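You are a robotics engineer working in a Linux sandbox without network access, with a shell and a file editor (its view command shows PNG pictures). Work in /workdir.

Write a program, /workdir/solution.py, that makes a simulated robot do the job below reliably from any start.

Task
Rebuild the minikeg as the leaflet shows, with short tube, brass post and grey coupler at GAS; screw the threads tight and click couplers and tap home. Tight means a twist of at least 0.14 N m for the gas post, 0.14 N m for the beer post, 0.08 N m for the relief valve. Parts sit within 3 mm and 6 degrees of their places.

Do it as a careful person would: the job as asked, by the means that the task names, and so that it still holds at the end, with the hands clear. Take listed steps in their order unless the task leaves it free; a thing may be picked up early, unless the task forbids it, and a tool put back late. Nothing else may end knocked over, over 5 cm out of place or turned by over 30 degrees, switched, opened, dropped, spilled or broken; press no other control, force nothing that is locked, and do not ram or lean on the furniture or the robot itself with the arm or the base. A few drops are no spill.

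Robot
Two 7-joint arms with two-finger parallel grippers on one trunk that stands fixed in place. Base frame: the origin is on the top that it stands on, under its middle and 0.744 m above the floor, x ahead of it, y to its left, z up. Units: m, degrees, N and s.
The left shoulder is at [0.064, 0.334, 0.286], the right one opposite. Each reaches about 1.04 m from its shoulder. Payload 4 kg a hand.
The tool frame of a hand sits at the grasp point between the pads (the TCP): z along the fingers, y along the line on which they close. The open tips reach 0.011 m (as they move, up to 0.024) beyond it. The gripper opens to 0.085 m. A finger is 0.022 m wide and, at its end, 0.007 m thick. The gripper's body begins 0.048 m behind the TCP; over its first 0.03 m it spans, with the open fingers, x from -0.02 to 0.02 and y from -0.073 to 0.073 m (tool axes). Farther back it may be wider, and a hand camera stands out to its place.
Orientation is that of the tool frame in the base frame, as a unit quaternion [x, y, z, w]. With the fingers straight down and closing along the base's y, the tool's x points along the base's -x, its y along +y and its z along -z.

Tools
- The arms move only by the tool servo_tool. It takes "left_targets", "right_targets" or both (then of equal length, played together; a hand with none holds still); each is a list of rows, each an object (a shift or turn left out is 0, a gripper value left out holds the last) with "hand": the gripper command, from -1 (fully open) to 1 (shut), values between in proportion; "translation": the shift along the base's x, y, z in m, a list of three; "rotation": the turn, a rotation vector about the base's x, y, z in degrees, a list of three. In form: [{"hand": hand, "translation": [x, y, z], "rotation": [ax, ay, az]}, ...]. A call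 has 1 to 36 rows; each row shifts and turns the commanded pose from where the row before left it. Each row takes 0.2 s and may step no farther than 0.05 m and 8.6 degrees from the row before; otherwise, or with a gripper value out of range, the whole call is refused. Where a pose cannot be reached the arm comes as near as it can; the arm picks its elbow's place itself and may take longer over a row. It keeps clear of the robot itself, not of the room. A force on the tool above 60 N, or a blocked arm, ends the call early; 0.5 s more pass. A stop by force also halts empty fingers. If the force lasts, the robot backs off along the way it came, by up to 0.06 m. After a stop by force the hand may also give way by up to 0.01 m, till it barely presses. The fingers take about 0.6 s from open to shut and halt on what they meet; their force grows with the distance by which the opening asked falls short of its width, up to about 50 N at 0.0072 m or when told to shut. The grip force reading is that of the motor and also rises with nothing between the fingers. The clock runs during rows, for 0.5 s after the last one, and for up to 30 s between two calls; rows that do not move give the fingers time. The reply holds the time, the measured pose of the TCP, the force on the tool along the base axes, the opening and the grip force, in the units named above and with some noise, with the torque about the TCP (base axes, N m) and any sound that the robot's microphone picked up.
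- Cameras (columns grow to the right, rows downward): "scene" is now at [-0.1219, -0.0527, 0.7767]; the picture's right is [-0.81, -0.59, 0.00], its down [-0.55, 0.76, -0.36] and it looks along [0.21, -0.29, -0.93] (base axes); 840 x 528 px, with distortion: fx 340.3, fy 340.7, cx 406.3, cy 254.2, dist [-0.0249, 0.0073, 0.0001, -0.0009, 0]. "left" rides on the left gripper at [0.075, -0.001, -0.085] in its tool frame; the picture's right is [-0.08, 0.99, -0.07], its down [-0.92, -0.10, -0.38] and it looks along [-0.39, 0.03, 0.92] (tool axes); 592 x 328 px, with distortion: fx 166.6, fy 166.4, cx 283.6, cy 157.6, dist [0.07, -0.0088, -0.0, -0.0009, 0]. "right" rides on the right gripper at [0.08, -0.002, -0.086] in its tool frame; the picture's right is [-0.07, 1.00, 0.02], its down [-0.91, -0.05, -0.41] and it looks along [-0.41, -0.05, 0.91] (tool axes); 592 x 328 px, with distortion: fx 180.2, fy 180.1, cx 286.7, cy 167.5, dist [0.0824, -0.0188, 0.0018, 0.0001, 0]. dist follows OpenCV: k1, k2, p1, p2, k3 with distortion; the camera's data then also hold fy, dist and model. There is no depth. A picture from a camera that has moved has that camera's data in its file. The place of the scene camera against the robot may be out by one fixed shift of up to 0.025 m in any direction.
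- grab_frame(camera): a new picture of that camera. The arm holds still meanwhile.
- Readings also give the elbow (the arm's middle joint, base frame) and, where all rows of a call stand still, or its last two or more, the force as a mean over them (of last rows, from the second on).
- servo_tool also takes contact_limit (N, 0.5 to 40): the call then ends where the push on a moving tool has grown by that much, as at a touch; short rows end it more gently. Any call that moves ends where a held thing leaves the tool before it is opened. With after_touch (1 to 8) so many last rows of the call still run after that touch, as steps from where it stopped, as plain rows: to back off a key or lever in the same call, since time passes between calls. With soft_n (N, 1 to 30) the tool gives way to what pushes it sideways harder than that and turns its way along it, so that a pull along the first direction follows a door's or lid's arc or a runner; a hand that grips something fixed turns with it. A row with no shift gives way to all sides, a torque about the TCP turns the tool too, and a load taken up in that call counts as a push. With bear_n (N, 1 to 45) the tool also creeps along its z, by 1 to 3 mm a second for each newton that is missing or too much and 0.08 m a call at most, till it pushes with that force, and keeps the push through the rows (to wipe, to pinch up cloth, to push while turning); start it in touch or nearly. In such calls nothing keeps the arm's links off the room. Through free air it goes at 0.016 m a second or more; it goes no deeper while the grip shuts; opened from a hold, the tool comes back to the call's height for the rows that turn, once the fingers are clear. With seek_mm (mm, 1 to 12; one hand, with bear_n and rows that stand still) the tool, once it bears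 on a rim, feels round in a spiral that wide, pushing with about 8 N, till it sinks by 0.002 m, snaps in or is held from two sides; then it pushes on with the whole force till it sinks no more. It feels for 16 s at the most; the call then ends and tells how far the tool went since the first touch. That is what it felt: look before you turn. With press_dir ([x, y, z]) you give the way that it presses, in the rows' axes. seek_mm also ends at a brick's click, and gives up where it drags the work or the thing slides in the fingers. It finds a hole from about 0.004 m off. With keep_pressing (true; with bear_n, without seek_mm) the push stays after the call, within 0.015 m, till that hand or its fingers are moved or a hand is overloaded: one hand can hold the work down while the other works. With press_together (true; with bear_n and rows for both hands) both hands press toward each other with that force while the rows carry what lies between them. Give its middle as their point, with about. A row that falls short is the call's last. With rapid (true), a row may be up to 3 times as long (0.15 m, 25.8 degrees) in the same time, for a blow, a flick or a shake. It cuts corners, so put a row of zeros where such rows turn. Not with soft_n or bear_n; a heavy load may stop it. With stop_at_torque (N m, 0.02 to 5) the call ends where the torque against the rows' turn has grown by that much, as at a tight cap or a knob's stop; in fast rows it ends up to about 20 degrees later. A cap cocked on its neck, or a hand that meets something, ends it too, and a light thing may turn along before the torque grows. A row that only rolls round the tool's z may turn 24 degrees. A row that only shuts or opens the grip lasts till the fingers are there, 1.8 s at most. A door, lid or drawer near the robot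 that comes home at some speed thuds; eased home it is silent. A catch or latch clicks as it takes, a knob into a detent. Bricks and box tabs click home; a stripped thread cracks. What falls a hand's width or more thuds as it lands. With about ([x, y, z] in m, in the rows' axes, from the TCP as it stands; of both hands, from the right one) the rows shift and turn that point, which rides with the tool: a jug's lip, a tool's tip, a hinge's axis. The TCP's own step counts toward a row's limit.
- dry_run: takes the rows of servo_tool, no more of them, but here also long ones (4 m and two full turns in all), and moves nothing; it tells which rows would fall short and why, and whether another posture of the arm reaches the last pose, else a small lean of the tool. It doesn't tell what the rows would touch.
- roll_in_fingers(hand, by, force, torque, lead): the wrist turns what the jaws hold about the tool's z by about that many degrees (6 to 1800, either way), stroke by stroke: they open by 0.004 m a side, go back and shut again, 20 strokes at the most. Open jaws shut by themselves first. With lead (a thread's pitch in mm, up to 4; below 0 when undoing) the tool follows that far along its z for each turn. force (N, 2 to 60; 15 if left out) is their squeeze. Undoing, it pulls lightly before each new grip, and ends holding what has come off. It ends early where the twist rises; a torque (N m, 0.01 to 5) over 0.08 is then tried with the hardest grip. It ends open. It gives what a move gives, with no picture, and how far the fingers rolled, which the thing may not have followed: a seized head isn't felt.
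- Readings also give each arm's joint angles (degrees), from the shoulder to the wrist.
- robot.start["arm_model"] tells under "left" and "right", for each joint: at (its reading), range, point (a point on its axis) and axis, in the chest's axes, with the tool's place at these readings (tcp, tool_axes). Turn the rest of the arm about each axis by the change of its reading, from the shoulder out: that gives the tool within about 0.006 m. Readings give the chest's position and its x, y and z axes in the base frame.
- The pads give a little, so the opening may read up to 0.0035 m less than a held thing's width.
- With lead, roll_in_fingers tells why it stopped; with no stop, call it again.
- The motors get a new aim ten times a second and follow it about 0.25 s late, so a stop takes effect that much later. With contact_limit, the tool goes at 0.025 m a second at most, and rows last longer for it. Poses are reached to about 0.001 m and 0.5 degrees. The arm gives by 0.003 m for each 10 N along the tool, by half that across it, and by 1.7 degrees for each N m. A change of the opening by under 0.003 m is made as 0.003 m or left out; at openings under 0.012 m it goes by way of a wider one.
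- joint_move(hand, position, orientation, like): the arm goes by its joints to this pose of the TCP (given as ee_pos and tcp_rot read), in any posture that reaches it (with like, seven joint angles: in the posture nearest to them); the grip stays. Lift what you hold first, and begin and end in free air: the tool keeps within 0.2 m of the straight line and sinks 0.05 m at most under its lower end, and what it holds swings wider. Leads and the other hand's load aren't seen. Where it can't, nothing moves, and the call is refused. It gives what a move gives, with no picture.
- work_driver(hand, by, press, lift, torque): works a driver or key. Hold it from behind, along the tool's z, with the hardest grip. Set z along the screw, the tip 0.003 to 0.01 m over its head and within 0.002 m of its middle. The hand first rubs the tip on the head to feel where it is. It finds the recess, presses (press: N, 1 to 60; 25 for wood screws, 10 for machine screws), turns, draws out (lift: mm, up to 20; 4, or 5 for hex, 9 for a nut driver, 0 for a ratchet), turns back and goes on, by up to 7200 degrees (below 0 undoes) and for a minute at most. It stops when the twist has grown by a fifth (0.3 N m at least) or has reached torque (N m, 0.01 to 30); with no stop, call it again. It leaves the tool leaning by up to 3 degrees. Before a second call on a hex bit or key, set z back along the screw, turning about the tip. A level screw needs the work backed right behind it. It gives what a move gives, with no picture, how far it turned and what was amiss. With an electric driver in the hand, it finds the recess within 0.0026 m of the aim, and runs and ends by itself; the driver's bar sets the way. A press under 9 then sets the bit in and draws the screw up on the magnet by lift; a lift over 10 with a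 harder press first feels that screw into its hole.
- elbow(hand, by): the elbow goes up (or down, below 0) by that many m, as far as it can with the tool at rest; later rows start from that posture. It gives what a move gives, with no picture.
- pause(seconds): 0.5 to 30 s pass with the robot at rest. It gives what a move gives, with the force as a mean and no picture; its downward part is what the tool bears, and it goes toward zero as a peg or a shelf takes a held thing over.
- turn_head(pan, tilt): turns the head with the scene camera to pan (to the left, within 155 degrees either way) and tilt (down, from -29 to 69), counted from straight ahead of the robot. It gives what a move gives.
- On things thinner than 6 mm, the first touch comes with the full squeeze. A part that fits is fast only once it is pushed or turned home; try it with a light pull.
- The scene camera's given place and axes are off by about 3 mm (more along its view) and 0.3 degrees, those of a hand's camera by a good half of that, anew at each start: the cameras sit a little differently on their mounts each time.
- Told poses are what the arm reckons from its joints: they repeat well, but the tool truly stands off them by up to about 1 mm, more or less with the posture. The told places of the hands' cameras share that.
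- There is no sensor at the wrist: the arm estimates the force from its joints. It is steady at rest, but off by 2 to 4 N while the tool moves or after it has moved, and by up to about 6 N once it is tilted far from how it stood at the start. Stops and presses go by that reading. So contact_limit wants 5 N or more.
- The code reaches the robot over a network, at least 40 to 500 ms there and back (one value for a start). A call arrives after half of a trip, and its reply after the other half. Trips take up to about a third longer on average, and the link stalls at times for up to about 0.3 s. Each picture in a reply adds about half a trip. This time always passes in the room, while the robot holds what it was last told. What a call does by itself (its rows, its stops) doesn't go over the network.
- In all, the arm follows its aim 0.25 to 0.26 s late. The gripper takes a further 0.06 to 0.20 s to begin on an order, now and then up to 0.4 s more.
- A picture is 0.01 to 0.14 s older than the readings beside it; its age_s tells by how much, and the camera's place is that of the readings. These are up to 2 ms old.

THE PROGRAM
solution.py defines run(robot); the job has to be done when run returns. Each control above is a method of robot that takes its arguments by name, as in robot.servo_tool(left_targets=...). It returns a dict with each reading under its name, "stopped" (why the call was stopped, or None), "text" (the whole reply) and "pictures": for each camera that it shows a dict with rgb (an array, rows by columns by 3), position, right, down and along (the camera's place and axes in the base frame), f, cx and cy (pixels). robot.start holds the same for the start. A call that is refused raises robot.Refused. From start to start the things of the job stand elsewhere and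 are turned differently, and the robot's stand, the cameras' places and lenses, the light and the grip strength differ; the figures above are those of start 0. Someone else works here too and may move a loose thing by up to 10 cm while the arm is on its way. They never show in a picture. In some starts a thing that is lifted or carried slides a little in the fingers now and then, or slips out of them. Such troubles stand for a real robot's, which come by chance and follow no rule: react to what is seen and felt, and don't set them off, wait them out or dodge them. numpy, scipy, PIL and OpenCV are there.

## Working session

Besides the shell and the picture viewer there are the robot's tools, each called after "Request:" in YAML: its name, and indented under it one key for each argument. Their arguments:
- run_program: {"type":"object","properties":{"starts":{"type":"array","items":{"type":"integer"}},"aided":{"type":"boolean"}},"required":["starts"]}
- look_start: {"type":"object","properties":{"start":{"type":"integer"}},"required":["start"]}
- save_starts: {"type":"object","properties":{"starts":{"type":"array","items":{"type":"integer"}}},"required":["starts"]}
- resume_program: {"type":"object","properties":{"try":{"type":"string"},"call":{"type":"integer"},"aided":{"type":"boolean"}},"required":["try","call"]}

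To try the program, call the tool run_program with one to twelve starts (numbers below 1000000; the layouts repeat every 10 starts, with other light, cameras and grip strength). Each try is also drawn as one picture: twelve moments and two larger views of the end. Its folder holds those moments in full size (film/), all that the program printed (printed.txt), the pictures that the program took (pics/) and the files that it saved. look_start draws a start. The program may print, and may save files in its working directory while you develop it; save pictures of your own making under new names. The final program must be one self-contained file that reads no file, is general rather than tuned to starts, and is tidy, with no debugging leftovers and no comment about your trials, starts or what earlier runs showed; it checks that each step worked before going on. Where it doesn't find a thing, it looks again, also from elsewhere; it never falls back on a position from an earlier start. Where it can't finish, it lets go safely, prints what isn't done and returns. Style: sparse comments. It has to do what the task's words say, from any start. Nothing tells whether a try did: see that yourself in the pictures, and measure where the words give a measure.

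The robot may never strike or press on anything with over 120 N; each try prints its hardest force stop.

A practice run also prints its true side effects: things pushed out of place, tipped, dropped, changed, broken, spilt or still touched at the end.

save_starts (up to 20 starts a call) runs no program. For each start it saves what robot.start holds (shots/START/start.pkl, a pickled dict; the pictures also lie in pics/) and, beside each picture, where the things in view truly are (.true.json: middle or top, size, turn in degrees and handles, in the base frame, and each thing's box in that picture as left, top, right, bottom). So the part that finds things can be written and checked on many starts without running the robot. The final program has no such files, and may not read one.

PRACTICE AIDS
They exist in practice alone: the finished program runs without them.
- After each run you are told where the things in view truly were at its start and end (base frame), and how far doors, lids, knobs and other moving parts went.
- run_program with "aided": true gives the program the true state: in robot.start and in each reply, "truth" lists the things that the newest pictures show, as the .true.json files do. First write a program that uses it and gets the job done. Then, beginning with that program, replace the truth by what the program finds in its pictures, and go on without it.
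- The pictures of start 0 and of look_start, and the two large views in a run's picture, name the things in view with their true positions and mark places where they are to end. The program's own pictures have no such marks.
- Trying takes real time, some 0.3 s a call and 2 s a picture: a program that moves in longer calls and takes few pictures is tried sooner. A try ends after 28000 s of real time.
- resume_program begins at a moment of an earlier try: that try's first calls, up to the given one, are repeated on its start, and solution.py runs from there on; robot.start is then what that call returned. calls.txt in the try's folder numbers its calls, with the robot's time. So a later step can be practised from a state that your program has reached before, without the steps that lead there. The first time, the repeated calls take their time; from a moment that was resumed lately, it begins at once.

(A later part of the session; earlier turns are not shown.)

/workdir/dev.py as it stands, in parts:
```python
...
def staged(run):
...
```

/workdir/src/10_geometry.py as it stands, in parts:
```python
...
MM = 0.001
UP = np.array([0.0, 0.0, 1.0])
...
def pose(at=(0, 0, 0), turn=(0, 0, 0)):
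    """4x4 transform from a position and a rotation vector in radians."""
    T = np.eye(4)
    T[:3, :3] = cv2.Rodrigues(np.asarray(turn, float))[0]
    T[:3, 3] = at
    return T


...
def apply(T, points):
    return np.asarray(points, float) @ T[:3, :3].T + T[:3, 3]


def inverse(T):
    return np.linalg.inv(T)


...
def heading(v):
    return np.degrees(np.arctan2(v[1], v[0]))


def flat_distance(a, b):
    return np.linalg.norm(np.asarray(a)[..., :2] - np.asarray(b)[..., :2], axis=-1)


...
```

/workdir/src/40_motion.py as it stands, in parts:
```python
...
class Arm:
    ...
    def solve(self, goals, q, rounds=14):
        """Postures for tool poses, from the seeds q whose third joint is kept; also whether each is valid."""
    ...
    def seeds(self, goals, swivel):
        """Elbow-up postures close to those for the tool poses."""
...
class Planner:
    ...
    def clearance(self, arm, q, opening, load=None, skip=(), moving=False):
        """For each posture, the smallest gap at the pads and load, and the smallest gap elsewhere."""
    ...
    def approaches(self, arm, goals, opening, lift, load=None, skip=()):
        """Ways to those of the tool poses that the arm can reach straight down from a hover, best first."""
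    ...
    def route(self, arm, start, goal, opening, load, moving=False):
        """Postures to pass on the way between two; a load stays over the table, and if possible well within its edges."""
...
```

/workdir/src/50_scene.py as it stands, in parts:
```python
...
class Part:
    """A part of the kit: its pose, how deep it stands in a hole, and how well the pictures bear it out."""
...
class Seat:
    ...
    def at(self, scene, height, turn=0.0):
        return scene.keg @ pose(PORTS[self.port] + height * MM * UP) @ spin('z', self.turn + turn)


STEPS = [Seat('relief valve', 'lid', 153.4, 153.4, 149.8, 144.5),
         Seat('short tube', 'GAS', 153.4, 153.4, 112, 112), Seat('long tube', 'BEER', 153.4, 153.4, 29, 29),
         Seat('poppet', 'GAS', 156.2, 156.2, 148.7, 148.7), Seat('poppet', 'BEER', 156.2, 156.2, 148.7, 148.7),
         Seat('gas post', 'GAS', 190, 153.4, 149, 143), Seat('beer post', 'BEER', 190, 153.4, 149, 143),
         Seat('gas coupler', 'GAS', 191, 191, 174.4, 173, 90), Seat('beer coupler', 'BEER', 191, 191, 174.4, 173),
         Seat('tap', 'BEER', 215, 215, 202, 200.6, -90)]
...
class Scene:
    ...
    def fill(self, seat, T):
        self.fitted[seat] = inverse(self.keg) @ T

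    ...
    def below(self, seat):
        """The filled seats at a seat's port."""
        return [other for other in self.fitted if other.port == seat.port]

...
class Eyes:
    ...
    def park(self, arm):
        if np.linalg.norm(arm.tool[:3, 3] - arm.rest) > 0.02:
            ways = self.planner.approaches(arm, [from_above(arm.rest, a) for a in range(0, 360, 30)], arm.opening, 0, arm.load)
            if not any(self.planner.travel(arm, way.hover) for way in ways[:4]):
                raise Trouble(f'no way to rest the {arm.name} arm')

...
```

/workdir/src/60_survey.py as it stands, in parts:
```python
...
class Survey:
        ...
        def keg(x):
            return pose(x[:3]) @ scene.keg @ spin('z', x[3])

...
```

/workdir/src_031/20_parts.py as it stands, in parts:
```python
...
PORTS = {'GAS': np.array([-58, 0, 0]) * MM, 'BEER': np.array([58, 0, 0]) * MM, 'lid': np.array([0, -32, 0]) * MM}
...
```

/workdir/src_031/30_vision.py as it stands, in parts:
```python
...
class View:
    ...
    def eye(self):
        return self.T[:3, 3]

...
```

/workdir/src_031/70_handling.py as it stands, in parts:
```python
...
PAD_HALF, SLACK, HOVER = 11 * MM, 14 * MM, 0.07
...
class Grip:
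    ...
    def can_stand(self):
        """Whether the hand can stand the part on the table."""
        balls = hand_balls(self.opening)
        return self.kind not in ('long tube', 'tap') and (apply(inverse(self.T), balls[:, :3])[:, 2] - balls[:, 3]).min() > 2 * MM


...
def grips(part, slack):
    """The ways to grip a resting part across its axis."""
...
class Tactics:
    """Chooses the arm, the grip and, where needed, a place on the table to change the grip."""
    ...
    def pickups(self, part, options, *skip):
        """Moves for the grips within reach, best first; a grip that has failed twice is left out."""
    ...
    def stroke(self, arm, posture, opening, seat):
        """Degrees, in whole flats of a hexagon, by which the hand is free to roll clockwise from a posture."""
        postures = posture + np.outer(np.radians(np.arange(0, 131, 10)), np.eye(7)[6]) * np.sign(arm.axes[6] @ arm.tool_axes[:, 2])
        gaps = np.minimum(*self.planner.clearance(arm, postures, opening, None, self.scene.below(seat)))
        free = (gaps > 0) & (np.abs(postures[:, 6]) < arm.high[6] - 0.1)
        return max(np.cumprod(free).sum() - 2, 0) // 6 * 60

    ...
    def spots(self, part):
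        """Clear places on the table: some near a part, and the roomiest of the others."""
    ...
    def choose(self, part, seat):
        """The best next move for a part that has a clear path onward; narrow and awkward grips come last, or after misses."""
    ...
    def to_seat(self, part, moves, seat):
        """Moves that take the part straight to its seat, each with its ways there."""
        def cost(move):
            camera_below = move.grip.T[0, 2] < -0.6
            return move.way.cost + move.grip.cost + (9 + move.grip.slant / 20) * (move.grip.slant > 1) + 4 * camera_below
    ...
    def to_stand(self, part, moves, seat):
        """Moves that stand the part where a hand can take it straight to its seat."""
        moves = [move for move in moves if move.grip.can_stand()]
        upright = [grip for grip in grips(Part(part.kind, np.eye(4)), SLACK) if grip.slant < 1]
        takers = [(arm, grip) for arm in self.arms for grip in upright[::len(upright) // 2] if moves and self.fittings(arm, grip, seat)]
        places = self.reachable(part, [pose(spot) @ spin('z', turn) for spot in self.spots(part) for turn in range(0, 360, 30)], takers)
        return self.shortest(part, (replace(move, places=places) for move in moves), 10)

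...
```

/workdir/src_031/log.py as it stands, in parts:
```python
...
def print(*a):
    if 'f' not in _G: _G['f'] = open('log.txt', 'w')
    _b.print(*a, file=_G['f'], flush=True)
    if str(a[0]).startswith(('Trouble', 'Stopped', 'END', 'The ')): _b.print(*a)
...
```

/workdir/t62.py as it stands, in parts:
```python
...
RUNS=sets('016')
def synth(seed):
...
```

```bash
cd /workdir && cat t62.py t20.py && cat mk.sh && cat src/log.py
```

```text
from t32 import *
RUNS=sets('016')
def synth(seed):
    rng=np.random.default_rng(seed); U=rng.uniform
    r,e,rec=sim(RUNS[seed%10]); sc=e.scene
    while True:
        B=pose([U(-.33,-.28),U(-.15,.15),0])@spin('z',U(-6,6)) if seed%4==3 else pose([U(.06,.16),U(-.33,-.17),0])@spin('z',180+U(-6,6))
        sc.table_z=U(-.006,0); F=pose([0,0,sc.table_z])@inverse(B); sc.table=F if F[0,0]>0 else F@spin('z',180)
        at=lambda x,y,t:F@pose([x,y,0])@spin('z',t)
        sc.keg=at(U(-.25,-.09),U(-.05,.05),U(0,360)); sc.leaflet=at(U(0,.12),U(.19,.39),180+U(-8,8))
        hl=np.array([.095,.01,.03]) if U()<.2 else np.array([.095,.03,.01]); hh=np.array([.095,.03,.02])
        sc.blocks=[Obstacle(raised(at(U(-.16,-.04),U(.22,.35),U(-150,-30)),hl[2]),hl),Obstacle(raised(at(U(-.16,-.04),U(-.34,-.2),U(-135,-45)),.02),hh)]
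        sc.loose=[]; feet=[a.base for a in e.arms]+[np.zeros(3)]; Fu=sc.furniture()
        if min(o.distance(s+.01*UP)-m for s in feet for o,m in zip(Fu,(.08,.08,.06,.07,.08)))<0 or sc.inside_table(np.array(feet)).min()<.03: continue
        if min(o.distance(apply(b.T,[[x,y,0] for x in (-.095,0,.095) for y in (-.03,.03)])).min() for b in sc.blocks for o in Fu[2:])<.015: continue
        break
    for kind,x in zip(['long tube','poppet','tap'],(-.062,0,.062)):
        sink=min(SINKS[kind],.036); sc.loose.append(Part(kind,pose(apply(sc.blocks[1].T,[x,0,.02-sink]))@spin('z',heading(sc.blocks[1].T[:3,0])+90+U(-40,40)),sink))
    for kind in ['short tube','poppet','gas post','beer post','gas coupler','beer coupler','relief valve']:
        side=-1 if kind in POSTS+('beer coupler',) and U()<.65 else 1
        while True:
            stand=kind in('short tube','poppet') and U()<.92; R=[x for x in RESTS[kind] if (x[0]==0 if stand else 60<x[0]<120)]; tilt,roll,_=R[rng.integers(len(R))]
            x,y=(U(-.35,-.12),side*U(.08,.44)) if U()<.75 else (U(-.35,.08),side*U(0,.46))
            p=Part(kind,at(x,y,U(0,360))@resting(kind,tilt,roll)); b=part_balls(kind); c=apply(p.T,b[:,:3])
            G=[(sc.blocks,.005),(Fu[2:4],.02),(Fu[4:],.035),([a.plate for a in e.arms],0),(MAST[:1],.01),([o for q in sc.loose for o in q.obstacles()],.014)]
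            if all((o.distance(c)-b[:,3]).min()>m for O,m in G for o in O) and (sc.inside_table(c)-b[:,3]).min()>.019: break
        sc.loose.append(p)
    return r,e
def survey_test(e):
    sc=e.scene; loose,blocks,leaflet=sc.loose,sc.blocks,sc.leaflet; sc.loose,sc.blocks,sc.leaflet=[],[],None; out=[]
    behind=Obstacle(pose([-0.7,0,0]),np.array([0.5,2,2])); sc.unknown=[behind,column([0,0,0],2,0.26)]
    for a in e.arms: e.park(a)
    sc.unknown=[behind]+[Obstacle(pose(sc.keg[:3,3])@spin('z',t)@pose([1.2,0,0]),np.array([1,2,0.28])) for t in range(0,360,90)]; V=[]
    for a in e.arms:
        taken=[]
        for slant in (15,15,35,35):
            with suppress(Trouble): taken.append(e.look(sc.keg[:3,3]+.16*UP,.18,slant,[a],taken))
        V+=taken
        if len(taken)<4: out.append(f'cal {a.name} {len(taken)}')
    sc.leaflet=leaflet; sc.unknown=[column([0,0,sc.table_z],2,.135)]; V=e.sweep(sc.keg[:3,3],.53,V,12); sc.blocks=blocks
    for v in V: v.mask(sc.furniture(),sc.table_z)
    kinds=[p.kind for p in loose if not p.buried]; sc.loose=[p for p in loose if p.buried]
    for p in loose:
        if p.buried: continue
        n=sum(v.shows(np.array([[*p.middle[:2],sc.table_z+.015]]),.42)[0] for v in V); spot=np.array([*p.middle[:2],sc.table_z]); W=[]
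        sc.unknown=[Site(np.array([*q.middle[:2],sc.table_z]),.028,1).obstacle(kinds) for q in loose if q not in sc.loose]
        with suppress(Trouble):
            for slant in (15,35): W.append(e.look(spot+.015*UP,.145,slant,unlike=W))
        d=[round(100*np.linalg.norm(v.eye-spot-.015*UP))*(1 if v.shows(p.spine).all() else -1) for v in W]; sc.loose.append(p)
        if n<3 or len(d)<2 or max(d)>26 or min(d)<0: out.append(f'{p.kind} n{n} {d}')
    sc.unknown=[]; return out
if __name__=='__main__':
    ims=[]
    for seed in eval(sys.argv[1]):
        r,e=synth(seed); t0=time.time(); sc=e.scene; out=survey_test(e) if 's' in sys.argv[2] else []
        if 's' not in sys.argv[2]:
            for a in e.arms: e.park(a)
        for seat in STEPS if 'p' in sys.argv[2] else ():
            q=[p for p in sc.loose if p.kind==seat.kind][0]; q0=replace(q); line=one(e,q,seat).replace('^','')
            if 'NO' in line or 'LOOP' in line: ims.append(topmap(sc,e,q0,f'{seed} '+line[:30])); cv2.imwrite(f'v/m{sys.argv[3]}.png',grid(ims,5))
            if 'NO' in line or 'LOOP' in line or ' S' in line or len(line.split())>4: out.append(line)
            sc.fill(seat,seat.at(sc,seat.home))
            if seat.kind in SPOUTED:
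                holds=[from_above(SPOUT,side)@spin('y',lean)@pose((5*MM-tip_reach(SPOUT_WIDTH))*UP) for side in (0,180) for lean in (0,15,-15,30,-30)]
                if not e.handiest(seat.at(sc,seat.home)@holds,0.04,0.06): out.append('NOPINCH '+seat.kind)
        print(seed,' | '.join(out),round(time.time()-t0),flush=True)
from dev import *
import time
def one(eyes, part, seat):
    sc = eyes.scene; T = Tactics(eyes.planner); line = seat.kind.replace(' ', '')[:6] + ':'
    try:
        for i in range(7):
            if m := None:
                eyes.link.readings[m.way.arm.name + '_gripper_width'] = m.grip.opening; eyes.go([m.way]); line += f' T{m.way.arm.name[0]}/{T.stroke(m.way.arm, m.way.posture, m.grip.opening, seat)}'; break
            m = T.choose(part, seat)
            if not m:
                w, sh = T.shove(part); line += f' S{w.arm.name[0]}{np.linalg.norm(sh)*100:.0f}'; part.T = sc.pushed(part, sh).T; line += 'v' * bool(part.foot < 0.1); continue
            arm = m.way.arm; eyes.link.readings[arm.name + '_gripper_width'] = m.grip.opening
            line += f' {arm.name[0]}{m.grip.slant:.0f}' + '!' * bool(m.grip.opening - m.grip.width < .01) + ''
            eyes.go([m.way]); sc.loose.remove(part); arm.load = m.grip; eyes.link.readings[arm.name + '_gripper_width'] = m.grip.width; line += '^'
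            if m.places is None:
                w = eyes.go(T.fittings(arm, m.grip, seat)); arm.load = None
                if seat.kind in TWISTS and m.grip.slant < 1: line += f'/{T.stroke(arm, w.posture, m.grip.opening, seat)}'
                if seat.home < seat.rests and m.grip.slant > 1:
                    part = Part(seat.kind, pose(seat.at(sc, seat.rests)[:3, 3]) @ spin('z', heading((w.goal @ m.grip.T)[:3, 0])), (seat.rim - seat.rests) * MM)
                    q, ok = arm.solve(raised(w.goal, HOVER)[None], w.hover[None]); arm.swing(q[0]); sc.loose.append(part); continue
                break
            w = eyes.go(T.setdowns(arm, arm.joints, m.grip, m.places)); arm.load = None; part = Part(part.kind, m.places[w.index]); sc.loose.append(part)
        else: line += ' LOOP'
    except Trouble as e:
        line += ' ' + str(e).upper()
    for a in eyes.arms: a.load = None
    if part in sc.loose: sc.loose.remove(part)
    return line
def plan(r, eyes):
    sc = eyes.scene; log = []
    for seat in STEPS:
        log.append(one(eyes, [p for p in sc.loose if p.kind == seat.kind][0], seat)); sc.fitted[seat] = inverse(sc.keg) @ seat.at(sc, seat.home)
        if seat.kind in SPOUTED:
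            holds = [from_above(SPOUT, side) @ spin('y', lean) @ pose((5 * MM - tip_reach(SPOUT_WIDTH)) * UP) for side in (0, 180) for lean in (0, 15, -15, 30, -30)]
            ways = eyes.handiest(seat.at(sc, seat.home) @ holds, 0.04, 0.06); log[-1] += ' P' + ','.join(f'{w.arm.name[0]}{w.index}' for w in ways[:3])
    return log
if __name__ == '__main__':
    for run in sets('016')[int(sys.argv[1])::2]:
        r, eyes = staged(run); t0 = time.time()
        print(run[-2:], ' | '.join(plan(r, eyes)).replace('^', ''), round(r.t), round(time.time() - t0))
#!/bin/bash
cd /workdir; cat src/[1-9][0-9]_*.py "$@" > solution.py; python3 -m py_compile solution.py && wc -l solution.py


import pickle, time as _time, traceback as _tb
np.set_printoptions(precision=1, suppress=True, linewidth=200)
REC = dict(pics=[], tag=[], calls=[], n=0)
NAMES = {'short dip tube': 'short tube', 'long dip tube': 'long tube', 'keg tap': 'tap'}
_G = {}
import builtins as _b
def print(*a):
    if 'f' not in _G: _G['f'] = open('log.txt', 'w')
    _b.print(*a, file=_G['f'], flush=True)
    if str(a[0]).startswith(('Trouble', 'Stopped', 'END', 'The ')): _b.print(*a)
_call = Link.call
def _logged(self, control, **a):
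    REC['n'] += 1; _G['link'] = self
    if self.readings['clock'] > _G.get('cap', 4500): raise SystemError('dev time cap')
    reply = _call(self, control, **a)
    REC['calls'].append((REC['n'], control, a, '/'.join(REC['tag']), {k: v for k, v in reply.items() if k not in ('pictures', 'text')}))
    if control == 'grab_frame':
        e = _G['eyes']; sc = e.scene
        REC['pics'].append(dict(camera=a['camera'], n=REC['n'], tag='/'.join(REC['tag']), truth=reply.get('truth'), read={k: v for k, v in self.readings.items() if k.endswith(('ee_pos', 'tcp_rot', 'width', 'angles', 'clock'))},
            load={m.name: m.load and dict(vars(m.load)) for m in e.arms}, fix={m.name: m.camera_fix for m in e.arms}, scene=(sc.table_z, sc.table, sc.leaflet, None if sc.keg is None else sc.keg.copy()),
            blocks=[(b.T, b.half) for b in sc.blocks], loose=[(p.kind, p.T, p.buried) for p in sc.loose], fitted=[(STEPS.index(s), T) for s, T in sc.fitted.items()]))
        for m in e.arms:
            if m.load and m.name == a['camera'] and reply.get('truth'): print('      load truth', m.load.kind, 'pic', len(REC['pics']), 'open %.1f' % (m.opening * 1000), _against(m.load.kind, m.tool @ m.load.T, m.tool))
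    extra = [l for l in reply.get('text', '').split('\n') if l and not l.startswith(('clock', 'left_', 'right_', 'chest ', 'head pan', 'left joints allow', 'right joints allow', 'stops so far', 'strokes'))]
    if control == 'roll_in_fingers':
        m = _G['eyes'].arms[a['hand'] == 'right']; _G['rolled'] = _G.get('rolled', 0) + reply.get('fingers rolled', 0)
        extra = [] if len(extra) == 1 and _G['rolled'] > 130 else extra + [f"sum {_G['rolled']} q7 {np.degrees(m.joints[6]):.0f} open {m.opening * 1000:.1f} at {m.tool[:3, 3] * 1000} F {m.reading('ft_force')}"]
    if extra and control != 'grab_frame': print('      [%d %s]' % (REC['n'], control), ' | '.join(extra)[:400])
    return reply
Link.call = _logged
def _against(kind, T, frame=np.eye(4)):
    ts = [t for t in _G['link'].readings.get('truth') or [] if NAMES.get(t['name'], t['name']) == kind]
    if not ts: return ''
    c = apply(T, [{'gas coupler': 0.0095, 'tap': 0.02}.get(kind, 0), 0, LENGTH[kind] / 2]); t = min(ts, key=lambda t: np.linalg.norm(t['centre'] - c))
    yaw = ' yaw %.0f' % ((t['yaw'] - 90 - heading(T[:3, 0]) + 180) % 360 - 180) if kind in SPOUTED and T[2, 2] > .9 else ''
    return f"true-mine {frame[:3, :3].T @ (t['centre'] - c) * 1000} tilt {t['tilt']}/{degrees_between(T[:3, 2], UP):.0f}{yaw}"
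def _wrap(cls, name, before=None, after=None):
    f = getattr(cls, name, None)
    if f is None: return
    def g(self, *a, **k):
        REC['tag'].append(name)
        if before: print('  ' * (len(REC['tag']) - 1) + f"{name} t={_G['link'].readings['clock']:.0f} n={REC['n']} pic={len(REC['pics'])}", before(self, *a))
        try: r = f(self, *a, **k)
        finally: REC['tag'].pop()
        if after: print('  ' * (len(REC['tag']) + 1) + name + ' ->', after(self, r, *a))
        return r
    setattr(cls, name, g)
_init = Eyes.__init__
def _eyes(self, link, *a): _G['eyes'] = self; _G['link'] = link; REC['start'] = dict(link.robot.start); _init(self, link, *a)
Eyes.__init__ = _eyes
def _part(p): return f"{p.kind} {p.middle * 1000} tilt {degrees_between(p.T[:3, 2], UP):.0f} share {p.share:.2f} ev {p.evidence:.0f} {_against(p.kind, p.T)}"
def _ex0(s, site, kinds): _G['known'] = list(s.scene.loose); return f'{site.spot * 1000} {site.depth:.3f} promise {site.promise:.2f}'
def _delta(A, B): return f"{(B - A)[:3, 3] * 1000} {np.degrees(turn_between(A, B))}"
def _keg(s, T):
    t = [t for t in _G['link'].readings.get('truth') or [] if t['name'] == 'party minikeg']
    return f"{T[:3, 3] * 1000} {heading(T[:3, 0]):.1f} " + (f"true {t[0]['centre'][:2]} {t[0]['foot_top_z'][0]} {t[0]['yaw']}" if t else '')
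def _c0(s, arm, part): _G['T'] = part.middle; return ''
def _s0(s, *a): _G['rolled'] = 0; return ''
def _l0(s, arm, *a): _G['L'] = arm.load.T; return ''
_wrap(Survey, 'calibrate', lambda s: '', lambda s, r: _keg(s, s.scene.keg) + ''.join(' ' + _delta(np.eye(4), m.camera_fix) for m in s.arms))
_wrap(Survey, 'touch', None, lambda s, r, tops: f'{r * 1000:.1f} seen {tops[0][2] * 1000:.1f}')
_wrap(Assembly, 'align', lambda s, seat: _against(seat.kind, seat.at(s.scene, seat.home)))
_wrap(Survey, 'search')
_wrap(Survey, 'busy_sites', lambda s, v, a: f'{a.spot * 1000} {a.radius} {s.missing()}', lambda s, r, *a: [round(float(q.promise), 2) for q in r])
_wrap(Survey, 'examine', _ex0, lambda s, r, *a: r and _part(r))
_wrap(Survey, 'confirm', _c0, lambda s, r, arm, p: f"moved {(p.middle - _G['T']) * 1000} {_against(p.kind, p.T)}")
def _k0(s, v): _G['K'] = s.scene.keg
_sk = Survey.sight_keg
def _sight(s, v):
    K = s.scene.keg; r = _sk(s, v); print('      sight_keg', r, _delta(K, s.scene.keg) + ' %.2f %.0f' % support([v], s.scene.keg_solids(), s.scene.keg)); return r
Survey.sight_keg = _sight
_wrap(Survey, 'sag', None, lambda s, r, arm: '%.1f' % (r * 1000))
_wrap(Survey, 'shows_seated', None, lambda s, r, v, seat: f'{seat.kind} {seat.port} {r}')
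_wrap(Survey, 'spout_error', None, lambda s, r, seat: f'{r:.1f} ' + _against(seat.kind, seat.at(s.scene, seat.home)))
_wrap(Survey, 'audit')
_wrap(Survey, 'follow_keg', lambda s: '', lambda s, r: _keg(s, s.scene.keg))
_low = Arm.lower
def _lower(m, *a):
    r = _low(m, *a)
    if m.load and 'insert' in REC['tag']: print('        lower', r, 'foot', (inverse(_G['eyes'].scene.keg) @ m.tool @ m.load.T)[:3, 3] * 1000, 'F', m.reading('ft_force'), 'n', REC['n'])
    return r
Arm.lower = _lower
_ease = Arm.ease_off
def _ease_off(m):
    if 'press' in REC['tag']: print('        pressed give %.1f' % (m.give * 1000), 'z %.1f' % (m.tool[2, 3] * 1000), 'F', m.reading('ft_force'))
    _ease(m)
Arm.ease_off = _ease_off
_wrap(Assembly, 'insert')
_wrap(Assembly, 'press', lambda s, arm, *a: 'z %.1f' % (arm.tool[2, 3] * 1000))
_wrap(Eyes, 'sweep')
_wrap(Assembly, 'advance', lambda s, seat: f'{seat.kind} {seat.port}')
_wrap(Assembly, 'pick', lambda s, p, m: f'{p.kind} {m.way.arm.name} slant {m.grip.slant:.0f} open {m.grip.opening * 1000:.0f} q {np.degrees(m.way.posture).round()}')
_wrap(Assembly, 'set_down', lambda s, *a: '')
_wrap(Assembly, 'fit', lambda s, *a: '', lambda s, r, arm, seat: _against(seat.kind, seat.at(s.scene, seat.home)))
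_wrap(Assembly, 'screw', _s0)
_wrap(Assembly, 'recover', lambda s, *a: '')
_run = run
def run(robot):
    t0 = _time.process_time()
    try: _run(robot)
    except Exception as e: print('CRASH', _tb.format_exc()); _b.print('CRASH', repr(e))
    finally:
        pickle.dump(REC, open('rec.pkl', 'wb')); import resource; print('END t=%.0f calls %d pics %d cpu %.0f rss %.0f' % (_G['link'].readings['clock'], REC['n'], len(REC['pics']), _time.process_time() - t0, resource.getrusage(0).ru_maxrss / 1024))
```

```bash
cd /workdir && export OMP_NUM_THREADS=1 && (python3 t62.py "[19,23]" p 0 & python3 t62.py "[34]" p 1; wait); cat dev.py | head -120; cat t32.py | head -40
```

```text
34 gaspos: r110 r110 r110 r110 r110 r110 r110 LOOP 38
19 relief: Sr15v r60 l0/120 39
23 shortt: r15 NO CLEAR PATH 22
import glob, pickle, sys, os
for _f in sorted(glob.glob('/workdir/src/[1-8][0-9]_*.py')):
    exec(compile(open(_f).read(), _f, 'exec'))
def tool_of(r, h):
    T = pose(r[h + '_ee_pos']); T[:3, :3] = Rotation.from_quat(r[h + '_tcp_rot']).as_matrix(); return T
def load0(f, h):
    d = pickle.load(open(f, 'rb')); v = View(d, tool_of(d['read'], h) if h != 'scene' else None); v.d = d; return v
def overlay(v, items, at, half=45, sc=4, gamma=0.8, label='', flip=False, edges=False):
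    u = v.project(np.array(at)); s = -sc if flip else sc
    M = np.array([[s, 0, sc * half - s * u[0]], [0, s, sc * half - s * u[1]]], float)
    src = v.rgb[:, :, ::-1]
    if edges:
        e = v.tensor[..., 0] + v.tensor[..., 2]; src = np.repeat((255 * e / (e + 12))[..., None], 3, 2)
    im = cv2.warpAffine(np.ascontiguousarray(src), M, (int(2 * half * sc),) * 2, flags=cv2.INTER_CUBIC)
    im = (255 * np.clip(im / 255., 0, 1) ** gamma).astype(np.uint8)
    for solids, T in items:
        _, uv, n, w, outer = v.edges_of(solids, T)
        ok = sample(v.usable, uv) > 0.9
        for p, o, k in zip(uv @ M[:, :2].T + M[:, 2], outer, ok):
            x, y = np.round(p).astype(int)
            if 0 <= x < im.shape[1] - 1 and 0 <= y < im.shape[0] - 1: im[y:y + 1, x:x + 1] = ((0, 255, 0) if o else (255, 255, 0)) if k else (0, 0, 255)
    cv2.putText(im, label, (3, 14), 0, 0.45, (0, 255, 255), 1)
    return im
def grid(ims, n):
    ims = list(ims)
    while len(ims) % n: ims.append(ims[0] * 0)
    return np.vstack([np.hstack(ims[i:i + n]) for i in range(0, len(ims), n)])
import json
from PIL import Image
def sets(tag): return sorted(glob.glob(f'/workdir/data/{tag}_start*'), key=lambda s: int(s.split('start')[-1]))
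CAMFIX = pickle.load(open('/workdir/camfix.pkl', 'rb'))
def picture_files(run):
    return [f for f in sorted(glob.glob(run + '/pics/*.png'), key=lambda f: int(os.path.basename(f).split('_')[0])) if not os.path.basename(f).startswith('000_')]
def read_picture(f):
    d = json.load(open(f[:-4] + '.json')); d['rgb'] = np.array(Image.open(f).convert('RGB')); return d
def load_set(run, want=lambda p: True, fixed=True):
    rec = pickle.load(open(run + '/rec.pkl', 'rb')); out = []
    files = picture_files(run); assert len(files) == len(rec['pics']), (len(files), len(rec['pics']))
    for f, p in zip(files, rec['pics']):
        if not want(p): continue
        h = p['camera']; d = read_picture(f)
        v = View(d, tool_of(p['read'], h) if h != 'scene' else None); v.cam, v.tag, v.read, v.truth, v.file, v.d = h, p['tag'], p['read'], p['truth'], f, d
        v.opening = p['read'].get(h + '_gripper_width'); out.append(v)
        if h != 'scene' and fixed:
            v.T = v.tool @ CAMFIX[run[-2:], h] @ inverse(v.tool) @ v.T
            v.mask(finger_boxes(v.tool, v.opening), 0)
    return out, list(rec['truth'].values())
KIND = {'short dip tube': 'short tube', 'long dip tube': 'long tube', 'keg tap': 'tap'}
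np.set_printoptions(precision=2, suppress=True, linewidth=170)
def closeups(run):
    V, truth = load_set(run, lambda p: '[' in p['tag'])
    z = [t for t in truth if t['name'] == 'party minikeg'][0]['foot_top_z'][0]
    for t in truth:
        W = [v for v in V if v.tag == t['name'] + str(t['centre'])]
        if W: yield KIND.get(t['name'], t['name']), t, W, z

class FakeRobot:
    Refused = RuntimeError
def fake(run):
    rec = pickle.load(open(run + '/rec.pkl', 'rb')); r = FakeRobot(); r.start = rec['start']; link = Link(r)
    return link, [Arm(link, 'left'), Arm(link, 'right')]
def layout_truth(run):
    n = int(run.split('start')[-1]) % 10
    return list(pickle.load(open(glob.glob(f'/workdir/runs/00[67]_start2{n}')[0] + '/rec.pkl', 'rb'))['truth'].values())
class Sim(FakeRobot):
    """kinematic stand-in with dummy pictures"""
    def joint_move(self, hand, position, orientation, like):
        self.t += np.abs(np.array(like) - self.link.readings[hand + '_joint angles']).max() / 17 + 1
        return {'stopped': None, hand + '_ee_pos': position, hand + '_tcp_rot': orientation, hand + '_joint angles': like}
    def grab_frame(self, camera):
        p = dict(self.start['pictures'][camera]); self.t += 0.5; self.n += 1
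        if camera != 'scene':
            M = tool_of(self.link.readings, camera) @ inverse(tool_of(self.start, camera))
            p['position'] = apply(M, p['position'])
            for k in ('right', 'down', 'along'): p[k] = M[:3, :3] @ p[k]
        return {'pictures': {camera: p}, 'stopped': None}
def sim(run):
    rec = pickle.load(open(run + '/rec.pkl', 'rb')); r = Sim(); r.start = rec['start']; link = r.link = Link(r); r.t = r.n = 0
    arms = [Arm(link, 'left'), Arm(link, 'right')]; scene = Scene(); planner = Planner(arms, scene); eyes = Eyes(link, arms, planner)
    if 'scene' in rec: scene.table_z, scene.table, scene.leaflet, scene.keg = rec['scene']
    return r, eyes, rec

def load_new(run, want=lambda p: True):
    """views of an e5 data set, masked as the program would; and the scene"""
    r, eyes, rec = sim(run); files = picture_files(run); assert len(files) == len(rec['pics']); out = []
    for a in eyes.arms: a.camera_fix = rec['fix'][a.name]
    for f, p in zip(files, rec['pics']):
        if p['camera'] == 'scene' or not want(p): continue
        eyes.link.readings.update(p['read']); eyes.picture = lambda c: read_picture(f)
        v = eyes.from_hand(eyes.arms[p['camera'] == 'right'], eyes.scene.table_z); v.tag, v.truth, v.file = p['tag'], p['truth'], f; out.append(v)
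    return out, eyes.scene
def load_closeups(run):
    V, scene = load_new(run, lambda p: '[' in p['tag']); scene.blocks = [Obstacle(*b) for b in pickle.load(open(run + '/blocks.pkl', 'rb'))]
    for t in layout_truth(run):
        W = [v for v in V if v.tag == t['name'] + str(t['centre'])]
        if W and 'block' not in t['name']: yield KIND.get(t['name'], t['name']), t, W, scene
def staged(run):
    r, eyes, rec = sim(run); scene = eyes.scene; scene.blocks = [Obstacle(*b) for b in pickle.load(open(run + '/blocks.pkl', 'rb'))]
    F = pickle.load(open('/workdir/fits0.pkl', 'rb')) + pickle.load(open('/workdir/fits1.pkl', 'rb'))
    for f in F:
        if f[0] == run:
            if f[1] == f[2]: scene.loose.append(Part(f[1], f[3], f[4]))
            else:
                t = [t for t in layout_truth(run) if t['name'] == f[1]][0]; scene.loose.append(Part(f[1], pose([*t['centre'][:2], scene.table_z]) @ resting(f[1], 90, 0)))
    for a in eyes.arms: eyes.park(a)
    return r, eyes

class Replay:
    """pictures of a run logged by src/log.py"""
    def __init__(self, run):
        self.run = run; self.r, self.eyes, self.rec = sim(run); self.scene = self.eyes.scene; self.files = picture_files(run); self.pics = self.rec['pics'][:len(self.files)]
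    def state(self, i):
        p, sc, e = self.pics[i], self.scene, self.eyes
        e.link.readings.update(p['read']); sc.table_z, sc.table, sc.leaflet, sc.keg = p['scene']; sc.blocks = [Obstacle(*b) for b in p['blocks']]
        sc.loose = [Part(*q) for q in p['loose']]; sc.fitted = {STEPS[q[0] if len(q) == 2 else k]: q[1] if len(q) == 2 else inverse(sc.keg) @ q[1] for k, q in enumerate(p['fitted'])}
        for a in e.arms: a.camera_fix = p['fix'][a.name]; a.load = p['load'][a.name] and Grip(**p['load'][a.name])
        return p
    def view(self, i, level=None, fix_from=None):
        p = self.state(i); e = self.eyes; e.picture = lambda c: read_picture(self.files[i])
        if fix_from is not None:
from t20 import *
def topmap(sc, eyes, part, label=''):
    g=level_grid([*part.middle[:2],sc.table_z+0.008],(0.2,0.2),0.00125); im=np.full(g.shape,230,np.uint8)
    im[sc.inside_table(g)<0]=120
    for o in sc.obstacles([part])+MAST+[a.plate for a in eyes.arms]:
        im[o.distance(g+0.1*UP)<0]=(200,170,170)
    for o in sc.obstacles([part])+MAST+[a.plate for a in eyes.arms]: im[o.distance(g)<0]=(60,90,140)
    for o in part.obstacles(): im[o.distance(g)<0.001]=(0,0,255)
    im=im[::-1,::-1].copy(); cv2.putText(im,label,(3,14),0,0.45,(0,0,0),1); return im
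if __name__=='__main__':
  for run,i,k in (('64',90,2),('64',279,9),('68',355,7)):
    R=Replay('data/025_start'+run)
    while not [p for p in R.pics[i]['loose'] if p[0]==STEPS[k].kind]: i+=1
    R.state(i); part=[p for p in R.scene.loose if p.kind==STEPS[k].kind][0]; t0=time.time(); print(part.middle, one(R.eyes,part,STEPS[k]), round(time.time()-t0))
```

```bash
cd /workdir && python3 -c "
import cv2,numpy as np
a=cv2.imread('v/m0.png')[:, :322];b=cv2.imread('v/m1.png')[:, :322]
cv2.imwrite('v/m01.png',np.hstack([a[:321],b[:321]]))"
cat > t63.py <<'EOF'
from t62 import *
seed=int(sys.argv[1]); k=int(sys.argv[2])
r,e=synth(seed); sc=e.scene
for a in e.arms: e.park(a)
for seat in STEPS[:k]:
    q=[p for p in sc.loose if p.kind==seat.kind][0]; print(one(e,q,seat)); sc.fill(seat,seat.at(sc,seat.home))
seat=STEPS[k]; part=[p for p in sc.loose if p.kind==seat.kind][0]
print('part',part.middle,'keg',sc.keg[:3,3],heading(sc.keg[:3,0]),'seat',seat.at(sc,150)[:3,3],[flat_distance(a.base,seat.at(sc,150)[:3,3]) for a in e.arms], 'leaflet', sc.leaflet[:3,3])
T=Tactics(e.planner)
EOF
cat > t63a.py <<'EOF'
exec(open('t63.py').read())
upright=[g for g in grips(Part(part.kind,np.eye(4)),SLACK) if g.slant<1]
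for arm in e.arms:
    g=upright[0]
    goals=[seat.at(sc,seat.home,turn)@inverse(g.T) for turn in range(0,360,15)]
    for hr in (30,12):
        ways=e.planner.approaches(arm,goals,g.opening,(seat.clear+hr-seat.home)*MM,g,sc.below(seat)+[part])
        print(arm.name,hr,len(ways),[T.stroke(arm,w.posture,g.opening,seat) for w in ways])
    G=np.array(goals); print(np.linalg.norm(G[0,:3,3]-0.31*G[0,:3,2]-arm.pivots[1]))
moves=T.pickups(part,grips(part,SLACK)); print([(m.way.arm.name,round(m.grip.slant),m.grip.can_stand()) for m in moves])
print(len(T.to_stand(part,moves,seat)), np.round(T.spots(part),2))
EOF
OMP_NUM_THREADS=1 python3 t63a.py 34 5
```

```text
relief: r50^ r0^/120
shortt: r65^
longtu: r0^
poppet: r0^
poppet: r0^
part [ 0.28 -0.14  0.01] keg [ 0.25 -0.31 -0.01] 40.79568069288722 seat [ 0.2  -0.35  0.14] [np.float64(0.6907250010267821), np.float64(0.14204861122776574)] leaflet [-0.02 -0.6  -0.01]
left 30 0 []
left 12 0 []
0.7199796533167022
right 30 0 []
right 12 0 []
0.23745236051333055
[('right', 110, np.False_), ('right', 110, np.False_), ('left', 100, np.False_), ('right', 100, np.False_), ('right', 120, np.False_), ('left', 90, np.False_), ('left', 110, np.False_), ('right', 90, np.False_), ('left', 110, np.False_), ('left', 120, np.False_), ('left', 80, np.False_), ('right', 130, np.False_), ('right', 80, np.False_), ('right', 100, np.False_), ('left', 100, np.False_), ('left', 130, np.False_), ('right', 120, np.False_), ('left', 120, np.False_)]
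0 [[ 0.29 -0.12 -0.01]
 [ 0.33 -0.15 -0.01]
 [ 0.28 -0.17 -0.01]
 [ 0.27 -0.07 -0.01]
 [ 0.34 -0.1  -0.01]
 [ 0.27  0.01 -0.01]
 [ 0.31  0.13 -0.01]
 [ 0.34  0.23 -0.01]
 [ 0.27 -0.59 -0.01]
 [ 0.11 -0.71 -0.01]
 [ 0.1   0.07 -0.01]
 [ 0.1  -0.81 -0.01]
 [ 0.21  0.11 -0.01]
 [ 0.2  -0.84 -0.01]]
```

View /workdir/v/m01.png

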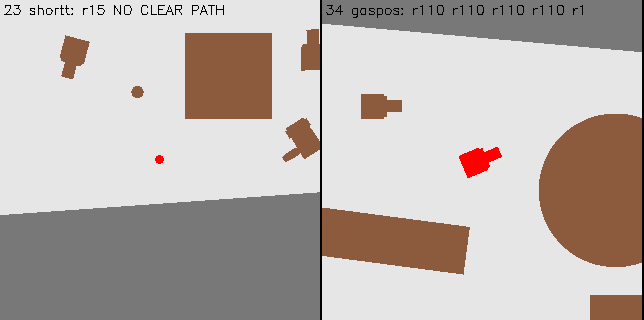

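```bash
cd /workdir && cat > t63b.py <<'EOF'
from t62 import *
def why(e,seat,kind):
    sc=e.scene; P=e.planner
    g=[g for g in grips(Part(kind,np.eye(4)),SLACK) if g.slant<1][0]
    for arm in e.arms:
        goals=np.array([seat.at(sc,seat.home,turn)@inverse(g.T) for turn in range(0,360,15)])
        lift=(seat.clear+12-seat.home)*MM; sw=np.radians([0,30,-30,65,-65]); index=np.tile(np.arange(24),5); swivel=np.repeat(sw,24)
        q,ok=arm.solve(goals[index],arm.seeds(goals[index],swivel)); h,ok2=arm.solve(pose(lift*UP)@goals[index],q,7)
        fine,wide=P.clearance(arm,q,g.opening,None,sc.below(seat))
        print(arm.name,'d',round(flat_distance(arm.base,goals[0,:3,3]),3),'wrist',np.linalg.norm(goals[0,:3,3]-0.31*goals[0,:3,2]-arm.pivots[1]).round(3),ok.sum(),(ok&ok2).sum(),(ok&ok2&(wide>0.002)).sum(),np.degrees(q[0]).round(),np.degrees(h[0]).round())
r,e=synth(34); print(np.degrees(e.arms[0].low),np.degrees(e.arms[0].high), e.arms[0].pivots)
for k in (0,5,6,7,8,9): print(STEPS[k].kind); why(e,STEPS[k],STEPS[k].kind)
for run in RUNS:
    r,e=staged(run); sc=e.scene
    print(run[-2:], 'keg', sc.keg[:2,3], [np.round([flat_distance(a.base,apply(sc.keg,p)) for a in e.arms],3) for p in PORTS.values()], 'centre', np.round([flat_distance(a.base,sc.keg[:3,3]) for a in e.arms],3))
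EOF
OMP_NUM_THREADS=1 python3 t63b.py
```

```text
[-175. -126. -175.    2. -175. -117. -175.] [175. 126. 175. 145. 175. 117. 175.] [[ 0.06  0.33  0.16]
 [ 0.06  0.33  0.29]
 [ 0.15  0.27  0.46]
 [ 0.23  0.19  0.64]
 [ 0.38  0.05  0.67]
 [ 0.46 -0.02  0.69]
 [ 0.46 -0.02  0.52]]
relief valve
left d 0.694 wrist 0.725 112 111 111 [  73.   65.    0.   22.   -0.   93. -143.] [  73.   65.    0.   17.   -0.   98. -143.]
right d 0.206 wrist 0.286 112 109 109 [ -1.  -2.   0. 137.  -0.  45.  72.] [ -1.  -5.   0. 134.  -0.  51.  72.]
gas post
left d 0.691 wrist 0.72 113 0 0 [  78.   63.    0.   26.   -0.   90. -149.] [  78.   68.    0.    5.   -0.  107. -149.]
right d 0.142 wrist 0.237 0 0 0 [ -7. -11.   0. 146.  -0.  45.  78.] [ -7. -19.   0. 137.  -0.  62.  78.]
beer post
left d 0.643 wrist 0.673 112 111 111 [  69.   53.    0.   49.    0.   78. -140.] [  69.   51.    0.   41.    0.   88. -140.]
right d 0.237 wrist 0.305 111 106 106 [ 14.   3.   0. 134.  -0.  43.  57.] [ 14.  -4.   0. 127.  -0.  57.  57.]
gas coupler
left d 0.691 wrist 0.731 111 0 0 [ 78.  65.   0.  17.  -0.  99. 151.] [ 78.  68.   0.   3.  -0. 109. 151.]
right d 0.142 wrist 0.269 67 67 51 [ -7. -16.   0. 140.  -0.  56. 138.] [ -7. -20.   0. 136.  -0.  64. 138.]
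beer coupler
left d 0.643 wrist 0.685 112 112 112 [  69.   52.    0.   44.    0.   84. -140.] [  69.   51.    0.   40.    0.   89. -140.]
right d 0.237 wrist 0.33 113 111 111 [ 14.  -2.   0. 129.  -0.  52.  57.] [ 14.  -5.   0. 125.  -0.  59.  57.]
tap
left d 0.643 wrist 0.697 112 112 112 [ 69.  51.   0.  39.   0.  90. -20.] [ 69.  52.   0.  33.  -0.  95. -20.]
right d 0.237 wrist 0.354 112 67 67 [ 14.  -5.   0. 125.  -0.  60. -63.] [ 14.  -7.   0. 121.  -0.  66. -63.]
30 keg [ 0.23 -0.3 ] [array([0.71, 0.17]), array([0.6 , 0.19]), array([0.66, 0.2 ])] centre [0.65 0.17]
31 keg [ 0.31 -0.26] [array([0.58, 0.25]), array([0.69, 0.27]), array([0.64, 0.23])] centre [0.64 0.26]
32 keg [ 0.29 -0.3 ] [array([0.73, 0.25]), array([0.61, 0.23]), array([0.67, 0.27])] centre [0.67 0.23]
33 keg [ 0.22 -0.08] [array([0.39, 0.35]), array([0.49, 0.25]), array([0.42, 0.29])] centre [0.44 0.3 ]
34 keg [ 0.28 -0.27] [array([0.63, 0.28]), array([0.66, 0.17]), array([0.61, 0.21])] centre [0.64 0.22]
35 keg [ 0.22 -0.21] [array([0.61, 0.17]), array([0.51, 0.24]), array([0.57, 0.23])] centre [0.56 0.2 ]
36 keg [ 0.24 -0.27] [array([0.68, 0.18]), array([0.56, 0.21]), array([0.63, 0.22])] centre [0.62 0.19]
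37 keg [ 0.27 -0.3 ] [array([0.65, 0.26]), array([0.68, 0.16]), array([0.63, 0.19])] centre [0.66 0.21]
38 keg [ 0.29 -0.29] [array([0.62, 0.19]), array([0.7 , 0.28]), array([0.69, 0.22])] centre [0.66 0.23]
39 keg [ 0.3  -0.28] [array([0.69, 0.21]), array([0.62, 0.29]), array([0.68, 0.27])] centre [0.66 0.24]
```

```bash
cd /workdir && cat > t63c.py <<'EOF'
exec(open('t63.py').read())
P=e.planner
for m in T.pickups(part,grips(part,SLACK))[:14]:
    a=m.way.arm
    n=[len(P.route(a,a.joints,m.way.hover,m.grip.opening,None,True)) for _ in range(3)]
    qq=np.linspace(a.joints,m.way.hover,12)
    print(a.name,round(m.grip.slant),np.degrees(a.joints).round(),np.degrees(m.way.hover).round(),n,(np.minimum(*P.clearance(a,qq,m.grip.opening,None,moving=True))*1000).round())
m=T.choose(part,seat); print(np.degrees(m.way.hover).round())
EOF
OMP_NUM_THREADS=1 python3 t63c.py 23 1
```

```text
relief: r90^ l50^ r0^/120
part [-0.04  0.42  0.02] keg [ 0.17  0.09 -0.  ] -110.66076717144456 seat [0.19 0.14 0.15] [np.float64(0.22892330559832394), np.float64(0.4884379632615879)] leaflet [ 0.29  0.49 -0.  ]
left 30 [ -60.    3.    0.   93.    0.   83. -120.] [-142.   22.    0.  131.   -0.   57.   -0.] [2, 2, 2] [ 99. 103. 107. 111. 116. 121. 126. 131. 130. 100.  76.  61.]
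left 45 [ -60.    3.    0.   93.    0.   83. -120.] [-101.   37.   30.  124.   -3.   67. -157.] [2, 2, 2] [ 99. 104. 109. 116. 123. 130. 130. 118. 103.  88.  71.  59.]
left 30 [ -60.    3.    0.   93.    0.   83. -120.] [-125.   21.    0.  133.    8.   56.    7.] [2, 2, 2] [ 99. 102. 106. 110. 114. 119. 124. 129. 126. 104.  78.  57.]
left 30 [ -60.    3.    0.   93.    0.   83. -120.] [-102.   23.   30.  133.   -1.   55. -159.] [2, 2, 2] [ 99. 102. 105. 109. 113. 118. 121. 106.  90.  74.  57.  34.]
left 45 [ -60.    3.    0.   93.    0.   83. -120.] [ -81.   35.   30.  130.    5.   60. -154.] [2, 2, 2] [ 99. 103. 108. 113. 118. 124. 128. 115. 102.  88.  72.  53.]
left 30 [ -60.    3.    0.   93.    0.   83. -120.] [-158.   21.    0.  133.   -8.   56.   -7.] [2, 2, 2] [ 99. 103. 107. 111. 116. 121. 126. 130. 122.  94.  73.  56.]
left 45 [ -60.    3.    0.   93.    0.   83. -120.] [-120.   37.   30.  122.  -11.   71. -162.] [2, 2, 2] [ 99. 104. 111. 118. 126. 134. 122. 109.  96.  82.  69.  57.]
left 30 [ -60.    3.    0.   93.    0.   83. -120.] [ -84.   20.   30.  138.    8.   50. -153.] [2, 2, 2] [ 99. 102. 104. 107. 110. 113. 117. 104.  90.  72.  54.  36.]
left 60 [ -60.    3.    0.   93.    0.   83. -120.] [ -79.   49.   30.  122.    3.   70. -153.] [2, 2, 2] [ 99. 105. 111. 118. 126. 134. 130. 111. 102.  82.  65.  54.]
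left 30 [ -60.    3.    0.   93.    0.   83. -120.] [ -95.   34.   65.  133.  -22.   64. -143.] [2, 2, 2] [ 99. 104. 109. 114. 121. 127. 111.  94.  77.  61.  48.  33.]
right 45 [ 79.  22.   0.  96.  -0.  62. -25.] [140.  70.  65.  68. -30.  39. -46.] [0, 0, 0] [ 23.   1.  12.  -8.   6. -18. -46. -79. -70. -59. -21.  27.]
left 60 [ -60.    3.    0.   93.    0.   83. -120.] [-101.   50.   30.  115.   -4.   78. -155.] [2, 2, 2] [ 99. 106. 113. 122. 132. 142. 133. 122. 110.  91.  66.  58.]
left 30 [ -60.    3.    0.   93.    0.   83. -120.] [-108.   19.    0.  137.   16.   52.   13.] [2, 2, 2] [ 99. 102. 105. 108. 111. 115. 119. 123. 114.  96.  77.  48.]
left 45 [ -60.    3.    0.   93.    0.   83. -120.] [-118.   51.   65.  125.  -30.   83. -141.] [2, 2, 2] [ 99. 106. 115. 125. 132. 115.  98.  84.  70.  59.  50.  43.]
[ 92.  74. -65.  28.  74.  87. -66.]
```

```bash
cd /workdir && cat > t63c.py <<'EOF'
exec(open('t63.py').read())
P=e.planner
moves=T.pickups(part,grips(part,SLACK))
for m,ways in T.to_seat(part,moves,seat):
    a=m.way.arm
    print(a.name,round(m.grip.slant),m.grip.T[0,2].round(2),m.way.cost.round(2),np.degrees(m.way.hover).round(),[(np.degrees(w.hover).round(),w.cost.round(1),len(P.route(a,m.way.hover,w.hover,m.grip.width,m.grip))) for w in ways[:3]])
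EOF
OMP_NUM_THREADS=1 python3 t63c.py 23 1
```

```text
relief: r90^ l50^ r0^/120
part [-0.04  0.42  0.02] keg [ 0.17  0.09 -0.  ] -110.66076717144456 seat [0.19 0.14 0.15] [np.float64(0.22892330559832394), np.float64(0.4884379632615879)] leaflet [ 0.29  0.49 -0.  ]
right 15 0.26 2.06 [ 92.  74. -65.  28.  74.  87. -66.] [(array([ 79.,  18.,   0.,  99.,   8.,  49., -29.]), np.float64(0.1), 4), (array([ 76.,  17.,   0., 100.,   2.,  48.,  -8.]), np.float64(0.1), 0), (array([ 81.,  19.,   0.,  97.,  13.,  53., -49.]), np.float64(0.1), 4)]
left 30 -0.5 0.84 [-142.   22.    0.  131.   -0.   57.   -0.] [(array([ 29.,  11.,   0., 116., -18.,  78., -30.]), np.float64(0.4), 2), (array([ 35.,  14.,   0., 112., -14.,  81., -23.]), np.float64(0.4), 3), (array([ 23.,   8.,   0., 120., -22.,  75., -37.]), np.float64(0.4), 2)]
right 15 -0.26 2.34 [ 92.  74. -65.  28.  74.  87. 114.] [(array([ 68.,  36.,   0.,  70., -10.,  85., -41.]), np.float64(0.1), 4), (array([ 66.,  33.,   0.,  75., -13.,  81., -54.]), np.float64(0.1), 4), (array([ 69.,  37.,   0.,  67.,  -7.,  89., -29.]), np.float64(0.1), 4)]
left 30 -0.5 0.95 [-125.   21.    0.  133.    8.   56.    7.] [(array([ 29.,  11.,   0., 116., -18.,  78., -30.]), np.float64(0.4), 2), (array([ 35.,  14.,   0., 112., -14.,  81., -23.]), np.float64(0.4), 3), (array([ 23.,   8.,   0., 120., -22.,  75., -37.]), np.float64(0.4), 2)]
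right 15 0.26 2.55 [ 91.  63. -30.  41.  35.  67. -31.] [(array([ 79.,  18.,   0.,  99.,   8.,  49., -29.]), np.float64(0.1), 0), (array([ 76.,  17.,   0., 100.,   2.,  48.,  -8.]), np.float64(0.1), 0), (array([ 81.,  19.,   0.,  97.,  13.,  53., -49.]), np.float64(0.1), 0)]
left 30 0.5 1.0 [-102.   23.   30.  133.   -1.   55. -159.] [(array([  89.,    6.,    0.,  122.,   24.,   73., -140.]), np.float64(0.8), 2), (array([  84.,   10.,    0.,  117.,   20.,   77., -147.]), np.float64(0.8), 2), (array([  78.,   13.,    0.,  113.,   16.,   80., -154.]), np.float64(1.2), 2)]
```

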